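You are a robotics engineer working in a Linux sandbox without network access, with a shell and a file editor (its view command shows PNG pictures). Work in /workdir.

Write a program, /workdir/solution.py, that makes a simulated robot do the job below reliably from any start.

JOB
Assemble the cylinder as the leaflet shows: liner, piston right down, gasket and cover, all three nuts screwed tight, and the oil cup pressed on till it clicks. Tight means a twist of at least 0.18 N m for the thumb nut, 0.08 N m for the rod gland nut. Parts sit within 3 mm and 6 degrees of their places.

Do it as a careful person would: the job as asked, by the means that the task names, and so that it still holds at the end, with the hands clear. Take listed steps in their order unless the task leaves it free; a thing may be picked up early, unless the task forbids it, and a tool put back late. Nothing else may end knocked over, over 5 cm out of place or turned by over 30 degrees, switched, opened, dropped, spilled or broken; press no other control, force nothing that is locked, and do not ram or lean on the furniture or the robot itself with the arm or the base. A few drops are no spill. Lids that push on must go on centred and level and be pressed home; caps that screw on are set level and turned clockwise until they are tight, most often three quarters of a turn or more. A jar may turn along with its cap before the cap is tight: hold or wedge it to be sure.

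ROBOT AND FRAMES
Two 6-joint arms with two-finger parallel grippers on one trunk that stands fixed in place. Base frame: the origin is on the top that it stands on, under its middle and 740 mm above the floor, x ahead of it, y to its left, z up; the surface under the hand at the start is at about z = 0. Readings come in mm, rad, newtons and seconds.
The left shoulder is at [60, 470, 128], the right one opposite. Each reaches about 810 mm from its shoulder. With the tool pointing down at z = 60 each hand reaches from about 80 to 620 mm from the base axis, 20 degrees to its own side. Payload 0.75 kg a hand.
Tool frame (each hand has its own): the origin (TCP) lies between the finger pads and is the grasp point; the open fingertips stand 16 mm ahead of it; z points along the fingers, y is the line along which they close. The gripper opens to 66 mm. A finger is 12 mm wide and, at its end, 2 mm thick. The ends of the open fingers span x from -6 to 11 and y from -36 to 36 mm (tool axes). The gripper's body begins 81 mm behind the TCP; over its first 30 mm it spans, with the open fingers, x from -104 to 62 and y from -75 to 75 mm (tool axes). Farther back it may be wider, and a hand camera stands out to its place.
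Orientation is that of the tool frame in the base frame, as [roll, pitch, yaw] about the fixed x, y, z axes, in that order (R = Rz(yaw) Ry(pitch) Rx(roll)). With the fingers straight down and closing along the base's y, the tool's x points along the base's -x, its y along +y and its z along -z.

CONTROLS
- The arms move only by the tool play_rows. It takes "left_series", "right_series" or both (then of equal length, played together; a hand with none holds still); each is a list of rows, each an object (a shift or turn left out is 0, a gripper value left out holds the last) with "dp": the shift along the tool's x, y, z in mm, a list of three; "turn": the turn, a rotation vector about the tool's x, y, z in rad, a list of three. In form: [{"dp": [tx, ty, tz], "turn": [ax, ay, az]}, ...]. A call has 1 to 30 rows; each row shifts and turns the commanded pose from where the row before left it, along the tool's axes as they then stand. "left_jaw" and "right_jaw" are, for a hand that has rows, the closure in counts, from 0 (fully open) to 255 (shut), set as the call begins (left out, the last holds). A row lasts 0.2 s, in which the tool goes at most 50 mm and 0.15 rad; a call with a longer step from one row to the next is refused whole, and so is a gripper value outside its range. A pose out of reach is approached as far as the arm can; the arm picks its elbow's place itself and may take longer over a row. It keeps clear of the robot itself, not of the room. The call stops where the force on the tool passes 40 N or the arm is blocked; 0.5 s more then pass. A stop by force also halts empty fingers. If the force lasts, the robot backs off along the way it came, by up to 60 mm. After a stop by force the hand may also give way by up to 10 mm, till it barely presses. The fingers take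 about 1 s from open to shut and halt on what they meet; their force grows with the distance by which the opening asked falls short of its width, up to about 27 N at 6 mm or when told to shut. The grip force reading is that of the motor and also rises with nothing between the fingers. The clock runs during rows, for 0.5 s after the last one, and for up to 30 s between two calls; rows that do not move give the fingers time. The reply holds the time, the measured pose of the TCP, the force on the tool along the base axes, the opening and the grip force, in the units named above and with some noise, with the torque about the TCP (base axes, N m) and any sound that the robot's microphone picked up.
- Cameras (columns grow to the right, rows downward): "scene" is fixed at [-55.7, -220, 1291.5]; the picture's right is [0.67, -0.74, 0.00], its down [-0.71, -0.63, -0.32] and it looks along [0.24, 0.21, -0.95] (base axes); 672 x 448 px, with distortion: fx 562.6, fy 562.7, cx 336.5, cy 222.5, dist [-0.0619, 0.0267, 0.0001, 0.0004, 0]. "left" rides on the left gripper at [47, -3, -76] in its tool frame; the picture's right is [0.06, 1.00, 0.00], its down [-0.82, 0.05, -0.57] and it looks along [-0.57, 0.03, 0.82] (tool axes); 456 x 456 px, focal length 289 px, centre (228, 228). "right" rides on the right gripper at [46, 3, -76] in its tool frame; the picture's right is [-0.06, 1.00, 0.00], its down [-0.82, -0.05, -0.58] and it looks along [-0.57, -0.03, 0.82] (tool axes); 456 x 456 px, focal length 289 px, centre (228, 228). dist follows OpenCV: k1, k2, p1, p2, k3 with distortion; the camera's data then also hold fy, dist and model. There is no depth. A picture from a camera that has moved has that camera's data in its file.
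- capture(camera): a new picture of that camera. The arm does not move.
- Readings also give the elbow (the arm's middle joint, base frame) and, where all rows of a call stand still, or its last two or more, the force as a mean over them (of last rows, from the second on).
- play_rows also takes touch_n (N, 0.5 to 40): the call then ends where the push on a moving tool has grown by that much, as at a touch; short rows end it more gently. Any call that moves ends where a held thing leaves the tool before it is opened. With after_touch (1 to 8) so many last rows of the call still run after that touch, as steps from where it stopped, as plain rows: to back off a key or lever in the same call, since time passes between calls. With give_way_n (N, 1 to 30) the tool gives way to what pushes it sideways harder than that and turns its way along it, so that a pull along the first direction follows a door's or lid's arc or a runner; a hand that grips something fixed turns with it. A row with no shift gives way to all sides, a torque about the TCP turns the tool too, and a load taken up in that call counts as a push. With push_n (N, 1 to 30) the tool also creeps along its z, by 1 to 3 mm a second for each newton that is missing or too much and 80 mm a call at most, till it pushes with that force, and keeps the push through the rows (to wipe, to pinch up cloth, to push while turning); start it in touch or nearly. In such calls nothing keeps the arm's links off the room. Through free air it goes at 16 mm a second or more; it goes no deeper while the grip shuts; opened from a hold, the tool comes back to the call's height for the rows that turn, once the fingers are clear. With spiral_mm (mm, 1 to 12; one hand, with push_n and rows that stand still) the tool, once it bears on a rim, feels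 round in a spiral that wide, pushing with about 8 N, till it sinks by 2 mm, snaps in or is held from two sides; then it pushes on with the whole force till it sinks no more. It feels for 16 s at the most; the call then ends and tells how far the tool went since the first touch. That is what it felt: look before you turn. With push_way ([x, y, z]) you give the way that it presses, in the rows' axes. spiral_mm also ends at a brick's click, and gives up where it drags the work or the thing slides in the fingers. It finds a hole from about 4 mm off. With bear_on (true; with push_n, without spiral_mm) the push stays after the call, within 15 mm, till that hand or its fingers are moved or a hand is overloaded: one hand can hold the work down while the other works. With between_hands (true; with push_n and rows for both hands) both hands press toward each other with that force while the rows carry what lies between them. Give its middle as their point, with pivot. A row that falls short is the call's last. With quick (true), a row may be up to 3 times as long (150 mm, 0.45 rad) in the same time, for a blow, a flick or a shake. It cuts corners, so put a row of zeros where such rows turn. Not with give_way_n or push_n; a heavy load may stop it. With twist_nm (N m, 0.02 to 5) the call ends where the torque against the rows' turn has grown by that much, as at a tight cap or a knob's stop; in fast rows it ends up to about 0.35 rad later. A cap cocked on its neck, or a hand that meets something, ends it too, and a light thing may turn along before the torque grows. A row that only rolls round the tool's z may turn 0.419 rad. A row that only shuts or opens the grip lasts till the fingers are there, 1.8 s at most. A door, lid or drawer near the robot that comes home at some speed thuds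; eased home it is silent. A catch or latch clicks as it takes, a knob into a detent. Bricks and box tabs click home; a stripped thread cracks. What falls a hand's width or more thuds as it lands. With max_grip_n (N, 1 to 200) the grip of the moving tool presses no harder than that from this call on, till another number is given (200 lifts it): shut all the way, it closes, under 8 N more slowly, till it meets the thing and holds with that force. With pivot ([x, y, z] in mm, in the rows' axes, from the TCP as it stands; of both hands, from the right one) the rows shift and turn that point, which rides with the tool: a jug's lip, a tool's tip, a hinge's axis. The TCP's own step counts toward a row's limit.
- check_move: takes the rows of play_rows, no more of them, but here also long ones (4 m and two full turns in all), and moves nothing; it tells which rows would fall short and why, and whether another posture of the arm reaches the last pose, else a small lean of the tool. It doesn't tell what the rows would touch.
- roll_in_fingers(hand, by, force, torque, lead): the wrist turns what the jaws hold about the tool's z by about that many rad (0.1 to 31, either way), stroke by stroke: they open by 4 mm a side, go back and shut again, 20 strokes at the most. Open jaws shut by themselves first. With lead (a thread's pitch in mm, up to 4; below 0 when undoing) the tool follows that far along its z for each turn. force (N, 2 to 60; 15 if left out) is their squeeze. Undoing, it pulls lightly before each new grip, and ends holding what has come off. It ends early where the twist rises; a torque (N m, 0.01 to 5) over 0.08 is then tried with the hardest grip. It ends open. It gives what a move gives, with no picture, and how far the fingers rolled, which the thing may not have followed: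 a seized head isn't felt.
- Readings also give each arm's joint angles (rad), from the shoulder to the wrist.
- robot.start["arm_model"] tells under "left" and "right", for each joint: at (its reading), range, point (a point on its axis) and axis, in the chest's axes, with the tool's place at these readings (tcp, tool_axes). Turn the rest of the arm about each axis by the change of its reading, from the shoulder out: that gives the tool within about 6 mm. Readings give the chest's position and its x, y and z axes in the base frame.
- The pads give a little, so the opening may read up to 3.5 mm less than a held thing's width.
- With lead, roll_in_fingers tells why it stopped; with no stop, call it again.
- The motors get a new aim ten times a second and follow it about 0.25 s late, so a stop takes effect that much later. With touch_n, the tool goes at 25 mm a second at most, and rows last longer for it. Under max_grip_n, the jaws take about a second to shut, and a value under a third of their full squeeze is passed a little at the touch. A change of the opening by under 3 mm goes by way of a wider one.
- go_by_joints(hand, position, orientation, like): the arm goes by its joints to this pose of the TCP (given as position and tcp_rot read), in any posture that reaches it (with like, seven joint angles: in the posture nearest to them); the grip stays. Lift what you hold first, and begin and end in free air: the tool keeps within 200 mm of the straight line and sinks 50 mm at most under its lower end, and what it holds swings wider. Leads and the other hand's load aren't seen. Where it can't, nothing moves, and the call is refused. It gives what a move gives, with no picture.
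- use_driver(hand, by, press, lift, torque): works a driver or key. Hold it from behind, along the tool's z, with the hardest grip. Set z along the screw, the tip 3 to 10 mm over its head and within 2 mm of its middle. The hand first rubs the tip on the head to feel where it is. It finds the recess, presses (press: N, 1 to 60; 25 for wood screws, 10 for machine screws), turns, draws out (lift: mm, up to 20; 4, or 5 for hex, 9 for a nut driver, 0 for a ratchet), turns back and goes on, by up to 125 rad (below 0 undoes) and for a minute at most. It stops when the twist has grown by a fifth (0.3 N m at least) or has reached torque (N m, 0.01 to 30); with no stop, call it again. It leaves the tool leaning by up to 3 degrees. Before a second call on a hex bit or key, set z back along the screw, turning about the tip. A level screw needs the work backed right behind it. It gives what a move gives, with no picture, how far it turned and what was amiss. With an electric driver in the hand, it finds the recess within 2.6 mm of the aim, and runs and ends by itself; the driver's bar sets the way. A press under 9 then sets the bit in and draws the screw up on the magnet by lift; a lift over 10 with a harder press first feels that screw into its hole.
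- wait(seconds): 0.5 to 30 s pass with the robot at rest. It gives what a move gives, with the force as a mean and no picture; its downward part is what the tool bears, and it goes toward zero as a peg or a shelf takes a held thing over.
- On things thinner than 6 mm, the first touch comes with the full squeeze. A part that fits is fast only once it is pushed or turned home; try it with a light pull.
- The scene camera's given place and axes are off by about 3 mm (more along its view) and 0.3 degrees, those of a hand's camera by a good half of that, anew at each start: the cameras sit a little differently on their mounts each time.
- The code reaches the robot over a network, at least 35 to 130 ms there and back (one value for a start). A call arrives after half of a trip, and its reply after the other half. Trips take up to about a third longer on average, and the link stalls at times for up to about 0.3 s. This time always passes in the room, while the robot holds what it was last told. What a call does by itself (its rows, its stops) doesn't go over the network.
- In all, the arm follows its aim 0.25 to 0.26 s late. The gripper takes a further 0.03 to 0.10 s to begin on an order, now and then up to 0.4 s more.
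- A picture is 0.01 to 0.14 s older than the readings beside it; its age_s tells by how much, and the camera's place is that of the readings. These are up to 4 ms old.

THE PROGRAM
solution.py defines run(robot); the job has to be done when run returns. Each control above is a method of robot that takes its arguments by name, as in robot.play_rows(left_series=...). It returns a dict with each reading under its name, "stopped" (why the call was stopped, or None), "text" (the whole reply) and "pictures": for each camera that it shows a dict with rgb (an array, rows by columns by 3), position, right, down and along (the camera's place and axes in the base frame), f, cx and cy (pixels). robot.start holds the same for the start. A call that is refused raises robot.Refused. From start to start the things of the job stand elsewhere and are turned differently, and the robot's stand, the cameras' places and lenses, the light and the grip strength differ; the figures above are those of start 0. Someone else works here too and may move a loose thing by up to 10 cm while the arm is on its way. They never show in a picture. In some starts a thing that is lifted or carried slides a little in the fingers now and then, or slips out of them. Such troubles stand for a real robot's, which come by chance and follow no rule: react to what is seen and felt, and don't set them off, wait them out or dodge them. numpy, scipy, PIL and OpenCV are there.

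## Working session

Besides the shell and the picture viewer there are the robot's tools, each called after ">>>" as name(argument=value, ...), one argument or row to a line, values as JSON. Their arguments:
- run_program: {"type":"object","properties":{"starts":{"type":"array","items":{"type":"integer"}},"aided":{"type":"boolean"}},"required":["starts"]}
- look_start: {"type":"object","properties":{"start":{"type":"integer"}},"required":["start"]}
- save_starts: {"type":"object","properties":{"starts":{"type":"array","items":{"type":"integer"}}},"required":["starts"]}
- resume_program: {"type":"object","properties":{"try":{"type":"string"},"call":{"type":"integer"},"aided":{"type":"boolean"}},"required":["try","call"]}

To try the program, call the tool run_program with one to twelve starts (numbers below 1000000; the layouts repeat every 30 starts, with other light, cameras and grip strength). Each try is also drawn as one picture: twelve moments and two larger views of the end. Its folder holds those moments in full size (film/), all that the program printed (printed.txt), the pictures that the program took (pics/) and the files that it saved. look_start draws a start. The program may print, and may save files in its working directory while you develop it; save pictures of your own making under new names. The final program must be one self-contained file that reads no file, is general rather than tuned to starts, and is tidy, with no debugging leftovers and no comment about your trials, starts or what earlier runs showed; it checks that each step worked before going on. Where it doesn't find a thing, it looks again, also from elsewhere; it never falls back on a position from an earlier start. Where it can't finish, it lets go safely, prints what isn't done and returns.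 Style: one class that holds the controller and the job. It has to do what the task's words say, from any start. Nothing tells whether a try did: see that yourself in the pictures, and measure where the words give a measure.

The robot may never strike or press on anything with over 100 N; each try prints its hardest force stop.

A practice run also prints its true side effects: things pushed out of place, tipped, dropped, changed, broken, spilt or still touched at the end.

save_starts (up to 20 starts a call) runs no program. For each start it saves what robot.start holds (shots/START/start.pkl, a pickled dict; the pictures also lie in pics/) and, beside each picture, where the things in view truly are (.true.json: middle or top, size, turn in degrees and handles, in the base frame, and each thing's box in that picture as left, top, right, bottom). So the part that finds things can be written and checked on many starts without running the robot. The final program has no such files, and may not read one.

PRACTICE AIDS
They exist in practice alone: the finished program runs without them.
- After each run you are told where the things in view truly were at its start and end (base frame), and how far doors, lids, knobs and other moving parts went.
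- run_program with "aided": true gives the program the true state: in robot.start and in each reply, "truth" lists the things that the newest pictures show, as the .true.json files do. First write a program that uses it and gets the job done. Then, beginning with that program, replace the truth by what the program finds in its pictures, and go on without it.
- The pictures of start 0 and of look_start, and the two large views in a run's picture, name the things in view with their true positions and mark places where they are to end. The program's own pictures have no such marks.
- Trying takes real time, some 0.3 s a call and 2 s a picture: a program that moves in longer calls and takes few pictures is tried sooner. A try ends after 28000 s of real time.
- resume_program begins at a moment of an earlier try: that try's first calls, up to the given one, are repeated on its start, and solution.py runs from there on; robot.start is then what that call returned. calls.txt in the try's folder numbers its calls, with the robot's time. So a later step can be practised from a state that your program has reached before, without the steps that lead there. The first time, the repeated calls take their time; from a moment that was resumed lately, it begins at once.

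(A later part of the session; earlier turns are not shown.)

View /workdir/v/m.png

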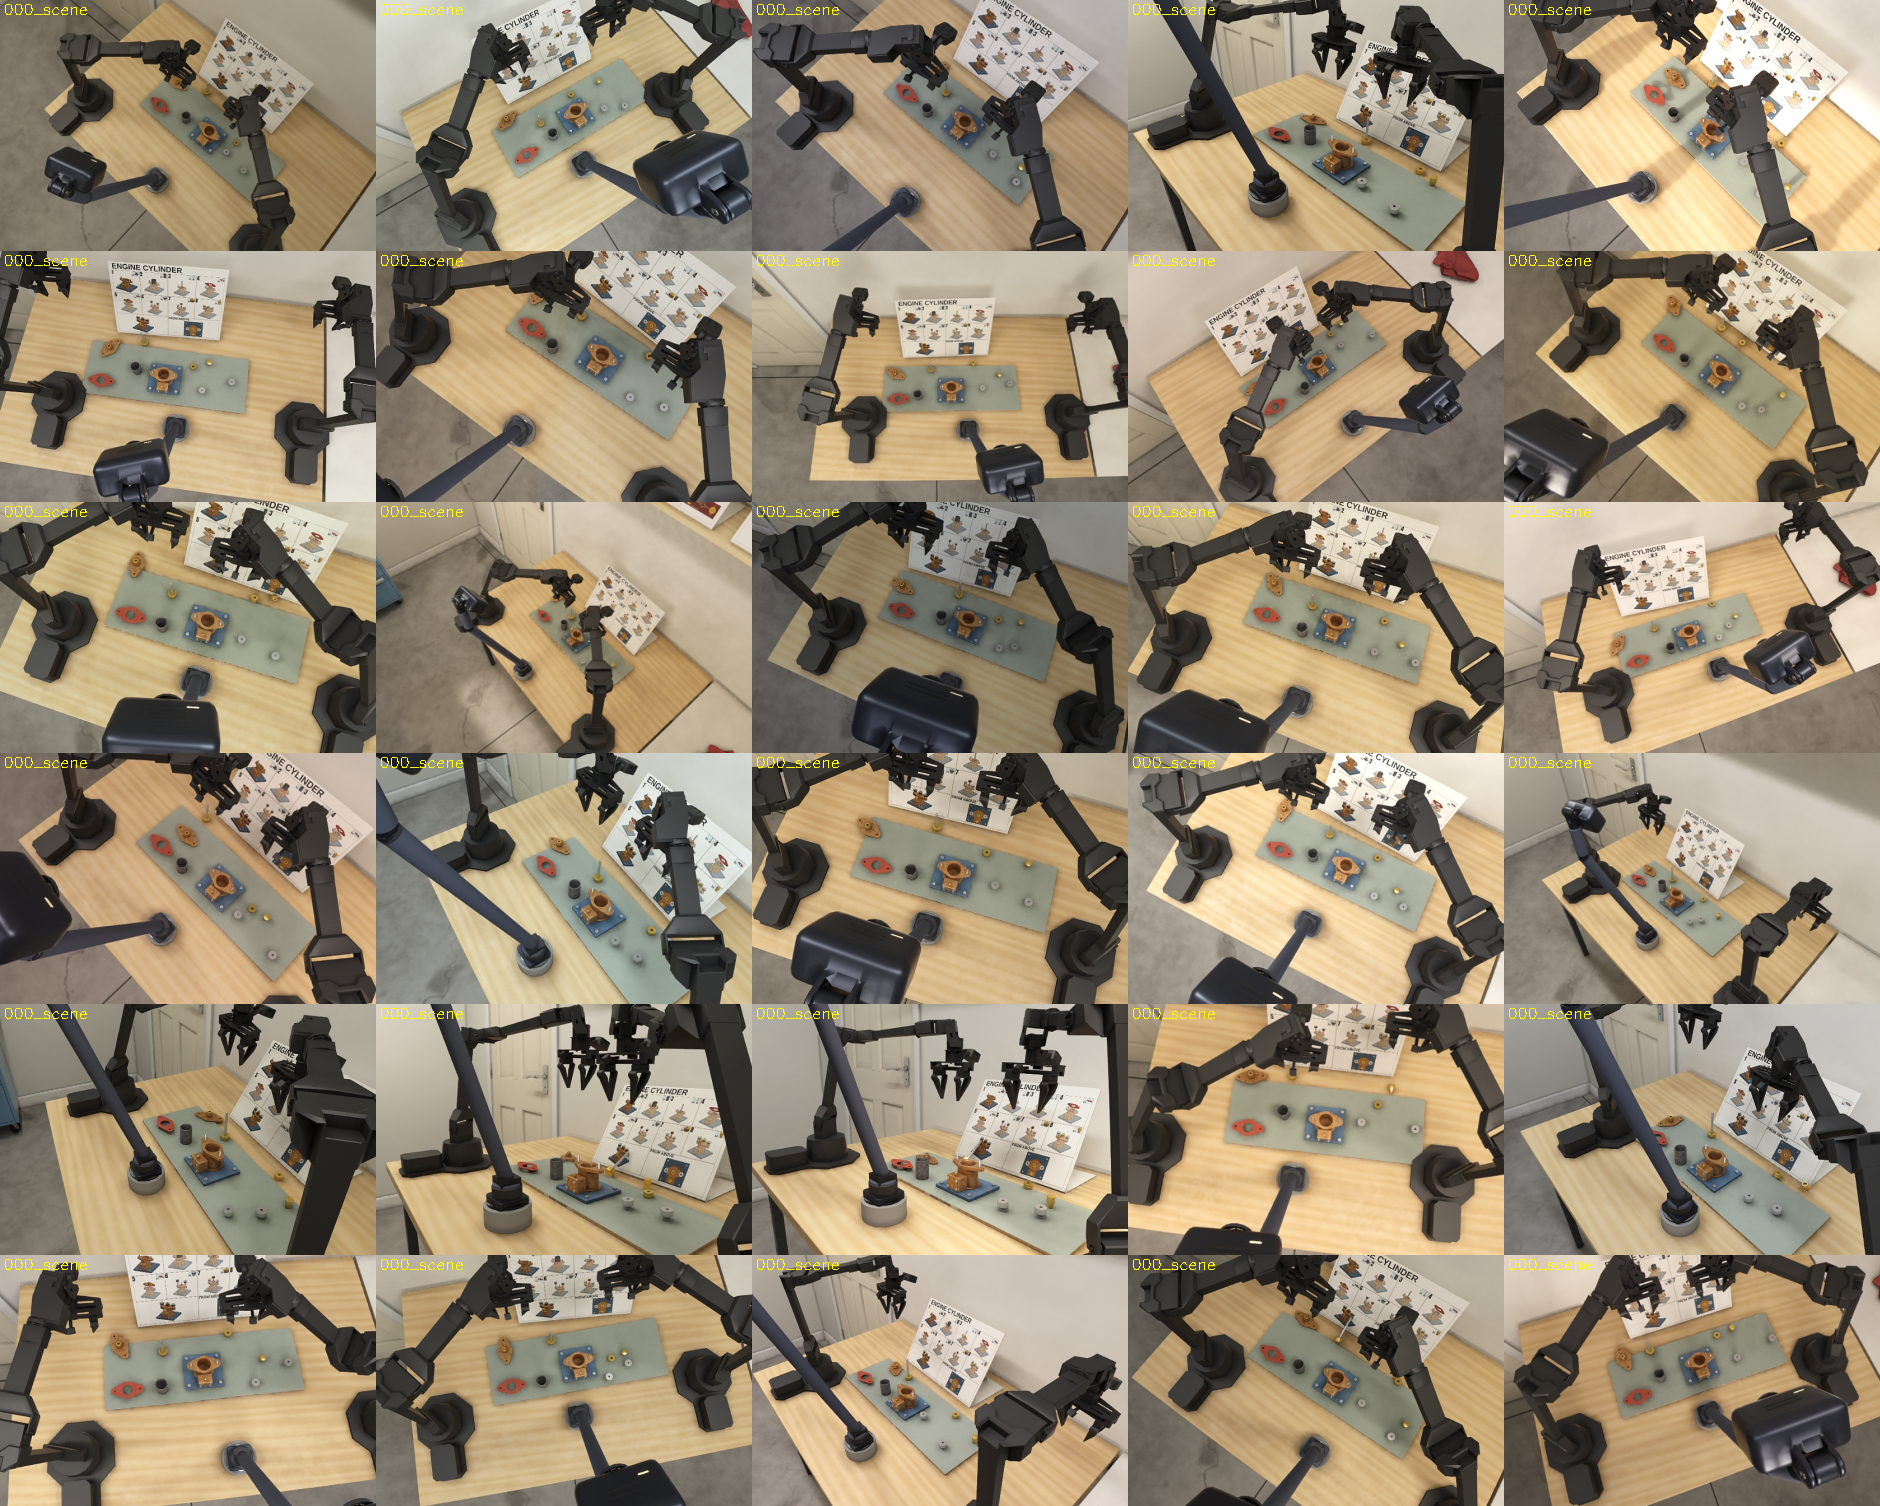

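```bash
cd /workdir && ls && wc -l src/*.py
```

```text
__pycache__
build.py
core.py
dev.py
lay.py
mont.py
old
pics
plot.py
runs
shots
solution.py
src
start0
t1.py
v
x1.py
x2.py
   92 src/a_geometry.py
  180 src/b_shapes.py
  129 src/c_vision.py
  108 src/d_kinematics.py
   45 src/e_parts.py
  180 src/f_moving.py
   53 src/g_looking.py
   68 src/h_planning.py
   58 src/i_handling.py
  913 total
```

```bash
cd /workdir && cat src/a_geometry.py src/b_shapes.py src/c_vision.py
```

```text
"""Assembles the model engine cylinder: liner, piston, gasket, cover, three nuts and oil cup.

Every thing is found by fitting its outline to the edges in the pictures. The casting and its
board serve as a gauge, against which each arm's readings are corrected as the work goes on.
Lengths are in mm, angles in rad; a pose is a 4 x 4 matrix, a twist is a shift and a turn.
"""
import itertools
from types import SimpleNamespace as Record

import cv2
import numpy as np
from scipy.sparse.csgraph import dijkstra
from scipy.spatial import ConvexHull
from scipy.spatial.transform import Rotation

X, Y, Z = np.eye(3)
DEG = np.pi / 180


# ---------------------------------------------------------------------------- poses

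def unit(v):
    v = np.asarray(v, float)
    return v / np.maximum(np.linalg.norm(v, axis=-1, keepdims=True), 1e-12)


def shift(by):
    by = np.asarray(by, float)
    pose = np.tile(np.eye(4), by.shape[:-1] + (1, 1))
    pose[..., :3, 3] = by
    return pose


def turn(vector):
    vector = np.asarray(vector, float)
    pose = shift(np.zeros_like(vector))
    matrices = Rotation.from_rotvec(vector.reshape(-1, 3)).as_matrix()
    pose[..., :3, :3] = matrices.reshape(vector.shape + (3,))
    return pose


def about(axis, angle):
    return turn(np.multiply.outer(angle, axis))


def along(axis, length):
    return shift(np.multiply.outer(length, axis))


def inverse(pose):
    return np.linalg.inv(pose)


def carry(pose, points):
    """The points (n x 3), given in the pose's frame, in the outer frame."""
    return np.asarray(points, float) @ np.swapaxes(pose[..., :3, :3], -1, -2) + pose[..., None, :3, 3]


def twist(start, end):
    """The shift and the turn, both in the outer frame's axes, that lead from start to end."""
    relative = end[..., :3, :3] @ np.swapaxes(start[..., :3, :3], -1, -2)
    vector = Rotation.from_matrix(relative.reshape(-1, 3, 3)).as_rotvec()
    return np.concatenate([end[..., :3, 3] - start[..., :3, 3], vector.reshape(relative.shape[:-1])], -1)


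def twisted(pose, by):
    moved = turn(by[..., 3:]) @ pose
    moved[..., :3, 3] = pose[:3, 3] + by[..., :3]
    return moved


def swing(start, end):
    """The shortest turn that takes one direction into another."""
    axis = np.cross(start, end)
    if np.linalg.norm(axis) < 1e-9:
        axis = np.cross(start, X if abs(start[0]) < 0.9 else Y)
    return about(unit(axis), np.arccos(np.clip(np.dot(start, end), -1, 1)))


def tilt(pose):
    return np.arccos(np.clip(pose[..., 2, 2], -1, 1))


def stiffness(spreads, pose=np.eye(4)):
    """The information matrix of a twist with these spreads along and about the pose's axes."""
    axes = np.kron(np.eye(2), pose[:3, :3])
    return axes @ np.diag(np.asarray(spreads, float) ** -2) @ axes.T


DOWN = about(Y, np.pi)


# ---------------------------------------------------------------------------- shapes
# A shape has edge points (place, tangent and the normal of the face that must be in view), round
# flanks whose outline depends on the eye, and convex solids (planes) that hide and obstruct.

def piece(edges=(), flanks=(), corners=None):
    solids = [] if corners is None else [np.unique(ConvexHull(corners).equations.round(5), axis=0)]
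    return Record(edges=list(edges), flanks=list(flanks), solids=solids,
                  corners=[] if corners is None else [np.asarray(corners, float)])


def shape(*pieces):
    corners = np.vstack([c for p in pieces for c in p.corners])
    return Record(edges=np.vstack([e for p in pieces for e in p.edges] or [np.zeros((0, 9))]),
                  flanks=[f for p in pieces for f in p.flanks],
                  solids=[s for p in pieces for s in p.solids],
                  corners=corners, low=corners.min(0), high=corners.max(0))


def edge(points, tangents, normal=(0, 0, 0)):
    return np.hstack(np.broadcast_arrays(points, unit(tangents), np.asarray(normal, float)))


def line(start, end, count, normal=(0, 0, 0)):
    return edge(np.linspace(start, end, count + 2)[1:-1], np.subtract(end, start), normal)


def arc(radius, z, angles, at=(0, 0), normal=(0, 0, 0)):
    out = np.c_[np.cos(angles), np.sin(angles), 0 * angles]
    return edge(radius * out + [*at, z], np.cross(Z, out), normal)


def ring(radius, z, at=(0, 0), normal=(0, 0, 0)):
    count = int(np.clip(2.2 * radius, 8, 36))
    return arc(radius, z, np.arange(count) * 2 * np.pi / count, at, normal)


def hole(radius, z, at=(0, 0), facing=1):
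    return piece([ring(radius, z, at, facing * Z)])


def cone(r0, z0, r1, z1, at=(0, 0), rims=(True, True), flank=None):
    ends = ((r0, z0), (r1, z1))
    count = int((z1 - z0) / 3.5) if flank is None else flank
    corners = np.vstack([arc(r, z, np.arange(16) * np.pi / 8, at)[:, :3] for r, z in ends])
    return piece([ring(r, z, at) for (r, z), shown in zip(ends, rims) if shown],
                 [(r0, z0, r1, z1, np.array(at, float), count)] if count else [], corners)


def box(x0, x1, y0, y1, z0, z1, pitch=8, uprights=0, rims=(True, True)):
    plan = [(x0, y0), (x1, y0), (x1, y1), (x0, y1)]
    edges = [line((*a, z), (*b, z), int(np.linalg.norm(np.subtract(a, b)) / pitch))
             for a, b in zip(plan, plan[1:] + plan[:1]) for z, shown in zip((z0, z1), rims) if shown]
    edges += [line((*a, z0), (*a, z1), uprights) for a in plan if uprights]
    return piece(edges, corners=[(*a, z) for a in plan for z in (z0, z1)])


def lozenge(z0, z1, rims=(True, True), waist=28.0, ear=12.0, span=40.0):
    """The outline that flange, gasket and cover share, long along y."""
    side = np.arcsin((waist - ear) / span)
    levels = []
    for z in (z0, z1):
        half = [arc(waist, z, np.linspace(-side, side, 6)),
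                arc(ear, z, np.linspace(side, np.pi - side, 7), (0, span))]
        half += [line(half[0][-1, :3] * [s, 1, 1], half[1][0, :3] * [s, 1, 1], 7) for s in (1, -1)]
        half = np.vstack(half)
        levels.append(np.vstack([half, half * np.tile([-1, -1, 1], 3)]))
    return piece([level for level, shown in zip(levels, rims) if shown], corners=np.vstack(levels)[:, :3])


STUDS = ((0, 40), (0, -40))
NIPPLE = (-42.8, 0)
BOARD_TOP = 9.0
BOARD = shape(box(-95, 125, -320.2, 320.2, -BOARD_TOP, 0, pitch=11, rims=(False, True)))
PEDESTAL = shape(box(-60, -20, 205, 285, 0, 12, rims=(False, False)))
CASTING = shape(
    box(-57.7, 57.7, -61.6, 61.6, 0, 9.9, pitch=7),
    *[cone(4.95, 9.9, 4.95, 14.9, (x, y), (False, True), 0) for x in (-46, 46) for y in (-50, 50)],
    cone(33, 9.9, 33, 14, flank=0),
    cone(26.8, 14, 26.8, 62.5, rims=(False, False), flank=8),
    lozenge(62.5, 70.1), hole(20.55, 70.1),
    *[cone(2.65, 70.1, 2.65, 87.2, at) for at in STUDS],
    box(-53.2, -15, -21.3, 21.3, 9.9, 47.3, pitch=6, uprights=4),
    cone(3.4, 47.3, 3.4, 56.9, NIPPLE))
POST = shape(cone(48, 0, 48, 25, rims=(False, False), flank=0),
             cone(28, 0, 28, 700, rims=(False, False), flank=0))
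# The leaflet's frame lies under the middle of its lower edge; the sheet leans back along x.
LEAFLET = shape(piece([line((0, -210, 0), (0, 210, 0), 40), line((134, -210, 265), (134, 210, 265), 40),
                       *[line((0, y, 0), (134, y, 265), 30) for y in (-210, 210)]],
                      corners=[(x, y, z) for y in (-210, 210) for x, z in ((0, 0), (134, 265), (193, 0))]))

LINER = shape(cone(18.85, 0, 18.85, 55.5), hole(16.4, 55.5), hole(16.4, 0, facing=-1))
PISTON = shape(cone(14.9, 0, 14.9, 14.2), cone(4, 14.2, 4, 97, rims=(True, False)),
               cone(4, 97, 3, 99.5, rims=(False, True)))
GASKET = shape(lozenge(0, 2), *[hole(r, z, at, facing) for z, facing in ((0, -1), (2, 1))
                                for r, at in ((16, (0, 0)), (3.4, STUDS[0]), (3.4, STUDS[1]))])
COVER = shape(lozenge(0, 6.7), cone(10.8, 6.7, 10.8, 17.05), cone(7.75, 17.05, 7.75, 24.8), hole(4.3, 24.8),
              *[hole(3.35, z, at, facing) for at in STUDS for z, facing in ((0, -1), (6.7, 1))])
THUMB_NUT = shape(cone(7.9, 0, 7.9, 12.2, rims=(True, False)), cone(12.7, 12.2, 12.7, 25, flank=5),
                  hole(3.2, 25), hole(3.2, 0, facing=-1))
GLAND_NUT = shape(cone(12.1, 0, 12.1, 14.9, flank=5), hole(4.3, 14.9), hole(8.2, 0, facing=-1))
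OIL_CUP = shape(cone(6.8, 0, 6.8, 8.8, rims=(True, False), flank=4),
                cone(6.8, 8.8, 9.4, 12.6, rims=(False, True), flank=2),
                cone(9.4, 12.6, 9.4, 26, rims=(False, False), flank=5),
                cone(9.96, 26, 9.96, 28.8, rims=(False, True)),
                cone(9.96, 28.8, 3, 31, rims=(False, False)))

# Sections of a finger: depth along the tool's z, its extent in x, and its thickness.
FINGER = np.array([(16, -2.5, 7.4, 1.7), (-20, -14.2, 15.4, 15.7), (-40, -20.7, 21.8, 20.2),
                   (-62, -28, 22, 24)])
FINGERTIP = FINGER[0, 0]
FULL_GAP = 66.0


def finger_edges(gap):
    """The fingers' edges that their own camera sees against the scene."""
    lines = [((-2.5, 0, 16), (-20.7, 5, -40), 30), ((-2.5, 0, 16), (7.4, 0, 16), 8),
             ((7.4, 1.66, 16), (15.4, 15.7, -20), 24)]
    edges = [line((a[0], s * (gap / 2 + a[1]), a[2]), (b[0], s * (gap / 2 + b[1]), b[2]), count)
             for s in (1, -1) for a, b, count in lines]
    return shape(Record(edges=edges, flanks=[], solids=[], corners=[e[:, :3] for e in edges]))


def finger_blocks(gap):
    """The corners of the convex blocks that the fingers and their slides fill."""
    blade = [(x, y, z) for z, far, near, thick in FINGER for x in (far, near) for y in (0, thick)]
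    slide = [(x, y, z) for x in (-28, 22.5) for y in (10, 150) for z in (-62, -37)]
    return [(np.array(block) + Y * gap / 2) * [1, s, 1] for block in (blade, slide) for s in (1, -1)]


def hand_spheres(gap):
    """Spheres (x, y, z, radius) in the tool frame that cover fingers, gripper and cameras."""
    spheres = []
    for z in (16, 11, 5, -2, -10, -20, -32, -46):
        far, near, thick = (np.interp(-z, -FINGER[:, 0], FINGER[:, k]) for k in (1, 2, 3))
        spheres += [(x, s * (gap / 2 + y), z, 0) for s in (1, -1) for y in (0, thick)
                    for x in np.linspace(far, near, 3 if z > 0 else 4)]
    spheres += [(0, s * (gap / 2 + 14), -64, 24) for s in (1, -1)]
    spheres += [(x, y, -99, 19) for x in (-14, 14) for y in (-58, -29, 0, 29, 58)]
    spheres += [(x, y, -101, 21) for x in (-86, -54) for y in (-10, 10)]
    spheres += [(48, 0, -88, 19), (-60, 0, -135, 35), (0, 0, -135, 45), (0, 0, -170, 42), (0, 0, -205, 45)]
    return np.array(spheres, float)


def depth_outside(form, pose, points):
    """How far the points lie outside the shape; a lower bound, and below 0 inside."""
    local = carry(inverse(pose), points)
    distance = np.maximum(form.low - local, local - form.high).max(1)
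    near = distance < 60
    distance[near] = np.maximum(distance[near], np.min(
        [(local[near] @ s[:, :3].T + s[:, 3]).max(1) for s in form.solids], axis=0))
    return distance


def hidden(form, points, eye):
    """Which of the points the shape hides from the eye, all in the shape's frame."""
    result = np.zeros(len(points), bool)
    for solid in form.solids:
        room = -0.3 - solid[:, 3] - points @ solid[:, :3].T
        rate = (eye - points) @ solid[:, :3].T
        meets = room / np.where(rate == 0, 1e-12, rate)
        result |= (np.where(rate < 0, meets, 0).max(1).clip(0) < np.where(rate >= 0, meets, 1).min(1).clip(None, 1))
    return result


def outline(form, eye):
    """The points and tangents of the shape's edges that show from the eye."""
    edges = [form.edges]
    for r0, z0, r1, z1, at, count in form.flanks:
        toward, slope = eye[:2] - at, (r1 - r0) / (z1 - z0)
        cosine = (r0 + slope * (eye[2] - z0)) / max(np.hypot(*toward), 1e-6)
        if abs(cosine) < 1:
            for angle in np.arctan2(toward[1], toward[0]) + np.arccos(cosine) * np.array([1, -1]):
                out = np.array([np.cos(angle), np.sin(angle)])
                edges.append(line((*(at + r0 * out), z0), (*(at + r1 * out), z1), count))
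    edges = np.vstack(edges)
    edges = edges[((eye - edges[:, :3]) * edges[:, 6:]).sum(1) >= 0]
    edges = edges[~hidden(form, edges[:, :3], eye)]
    return edges[:, :3], edges[:, 3:6]


# ---------------------------------------------------------------------------- pictures

def make_view(picture):
    pose = shift(picture["position"])
    u, _, v = np.linalg.svd(np.c_[picture["right"], picture["down"], picture["along"]])
    pose[:3, :3] = u @ v
    distorted = picture.get("dist") is not None
    tones = np.sqrt(picture["rgb"].astype(np.float32) + 10) * 16
    return Record(rgb=picture["rgb"], image=cv2.GaussianBlur(tones, (0, 0), 0.7), pose=pose, focal=picture["f"],
                  centre=np.array([picture["cx"], picture["cy"]]) - (0 if distorted else 0.5),
                  dist=picture["dist"][:2] if distorted else (0, 0),
                  free=np.ones(tones.shape[:2], bool), blockers=[])


def pixels(view, points):
    """Where points in the camera's frame show in the picture."""
    flat = points[..., :2] / np.maximum(points[..., 2:], 1e-3)
    square = np.minimum((flat * flat).sum(-1, keepdims=True), 1)
    return flat * (1 + view.dist[0] * square + view.dist[1] * square ** 2) * view.focal + view.centre


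def project(view, points):
    return pixels(view, carry(inverse(view.pose), points))


def is_free(view, spots, border=1):
    height, width = view.free.shape
    inside = ((spots > border) & (spots < [width - 1 - border, height - 1 - border])).all(-1)
    index = np.where(inside[..., None], spots, 0).round().astype(int)
    return inside & view.free[index[..., 1], index[..., 0]]


def visible_edges(view, form, pose, blockers=()):
    """The outline points that can show: their places, pixels and normals in the picture."""
    eye = view.pose[:3, 3]
    points, tangents = outline(form, carry(inverse(pose), [eye])[0])
    local = inverse(view.pose) @ pose
    seen = carry(local, points)
    spots = pixels(view, seen)
    ahead = unit(pixels(view, carry(local, points + 0.05 * tangents)) - spots)
    points = carry(pose, points)
    shown = (seen[:, 2] > 15) & is_free(view, spots, 3)
    for other, where in [*view.blockers, *blockers]:
        into = inverse(where)
        shown[shown] = ~hidden(other, carry(into, points[shown]), carry(into, [eye])[0])
    return points[shown], spots[shown], ahead[shown, ::-1] * [1, -1]


def edge_candidates(view, spots, normals, reach):
    """The offsets and strengths of the four strongest edges along each normal."""
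    steps = np.arange(-reach - 1, reach + 1.01, 0.5)
    grid = spots[:, None] + steps[:, None] * normals[:, None]
    aside = (normals[:, ::-1] * [1, -1])[:, None]
    tones = sum(cv2.remap(view.image, (grid + k * aside).astype(np.float32), None, cv2.INTER_LINEAR,
                          borderMode=cv2.BORDER_REPLICATE) for k in (-1.5, 0, 1.5))
    slope = np.linalg.norm(tones[:, 4:] - tones[:, :-4], axis=2) / 6 * is_free(view, grid[:, 2:-2])
    before, here, after = slope[:, :-2], slope[:, 1:-1], slope[:, 2:]
    strength = np.where((here > before) & (here >= after) & (before > 0) & (after > 0), here, 0)
    offset = steps[3:-3] + 0.25 * np.clip((before - after) / np.minimum(before - 2 * here + after, -1e-6), -2, 2)
    best = np.argsort(-strength, 1)[:, :4]
    return np.take_along_axis(offset, best, 1), np.take_along_axis(strength, best, 1)


def associate(offsets, strengths, expected, spread):
    """Each point's likely edge offset, and how much it is trusted (0 to 1)."""
    weights = strengths ** 2 / (strengths ** 2 + 36) * np.sqrt(strengths / 6)
    weights = weights * np.exp(-0.5 * ((offsets - expected[:, None]) / spread) ** 2)
    total = weights.sum(1)
    return (weights * offsets).sum(1) / (total + 1e-9), total / (total + 0.15)


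def fit(views, forms, pose, prior, reaches=(5, 3, 2.5), blockers=(), anchor=None):
    """Moves the shapes, which share a pose, onto the pictures' edges; the prior ties it to the anchor."""
    anchor = pose if anchor is None else anchor
    for reach in reaches:
        rows = []
        for view, form in itertools.product(views, forms):
            points, spots, normals = visible_edges(view, form, pose, [
                *blockers, *((other, pose) for other in forms if other is not form)])
            if len(points):
                seen = carry(inverse(view.pose), points)
                pull = view.focal / seen[:, 2:] * np.c_[normals, -(normals * seen[:, :2]).sum(1) / seen[:, 2]]
                pull = pull @ view.pose[:3, :3].T
                rows.append(np.hstack([pull, np.cross(points - pose[:3, 3], pull),
                                       *edge_candidates(view, spots, normals, reach)]))
        if sum(map(len, rows)) < 8:
            return Record(pose=pose, score=0.0, count=0, information=np.zeros((6, 6)))
        rates, offsets, strengths = np.split(np.vstack(rows), [6, 10], 1)
        step, back = np.zeros(6), prior @ twist(pose, anchor)
        for spread in np.geomspace(reach / 1.5, max(reach / 6, 0.7), 6):
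            target, trust = associate(offsets, strengths, rates @ step, spread)
            weighted = rates.T * trust / max(spread, 1) ** 2
            step = np.linalg.solve(weighted @ rates + prior, weighted @ target + back)
        pose = twisted(pose, step)
    trust = associate(offsets, strengths, rates @ step, 0.7)[1]
    return Record(pose=pose, score=trust.mean(), count=len(trust), information=rates.T * trust @ rates)


def edge_maps(view, blur=1.0):
    """For eight directions of the normal, how well each pixel looks like such an edge."""
    smooth = cv2.GaussianBlur(view.image, (0, 0), 1.0)
    dx, dy = cv2.Sobel(smooth, -1, 1, 0) / 8, cv2.Sobel(smooth, -1, 0, 1) / 8
    size = np.sqrt((dx ** 2 + dy ** 2).sum(2))
    maps = []
    for angle in np.arange(8) * np.pi / 8:
        across = np.linalg.norm(dx * np.cos(angle) + dy * np.sin(angle), axis=2)
        value = np.where(view.free, (across / (size + 1.5)) ** 4 * size / (size + 3), 0.15)
        maps.append(cv2.GaussianBlur(value.astype(np.float32), (0, 0), blur))
    return np.array(maps)


def direction_bins(normals):
    return np.round(np.arctan2(normals[..., 1], normals[..., 0]) * 8 / np.pi).astype(int) % 8


def slide_search(view, form, pose, reach):
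    """The pose, swung about the camera, at which the outline best covers the picture's edges."""
    _, spots, normals = visible_edges(view, form, pose)
    if len(spots) < 8:
        return pose
    maps = np.pad(edge_maps(view), ((0, 0), (reach, reach), (reach, reach)), constant_values=0.15)
    size = 2 * reach + 1
    scores = sum(maps[k, v:v + size, u:u + size]
                 for (u, v), k in zip(spots.round().astype(int), direction_bins(normals)))
    by = np.array(np.unravel_index(scores.argmax(), scores.shape))[::-1] - reach
    start, end = (unit([*(spots.mean(0) + d - view.centre) / view.focal, 1]) for d in (0, by))
    return view.pose @ swing(start, end) @ inverse(view.pose) @ pose
```

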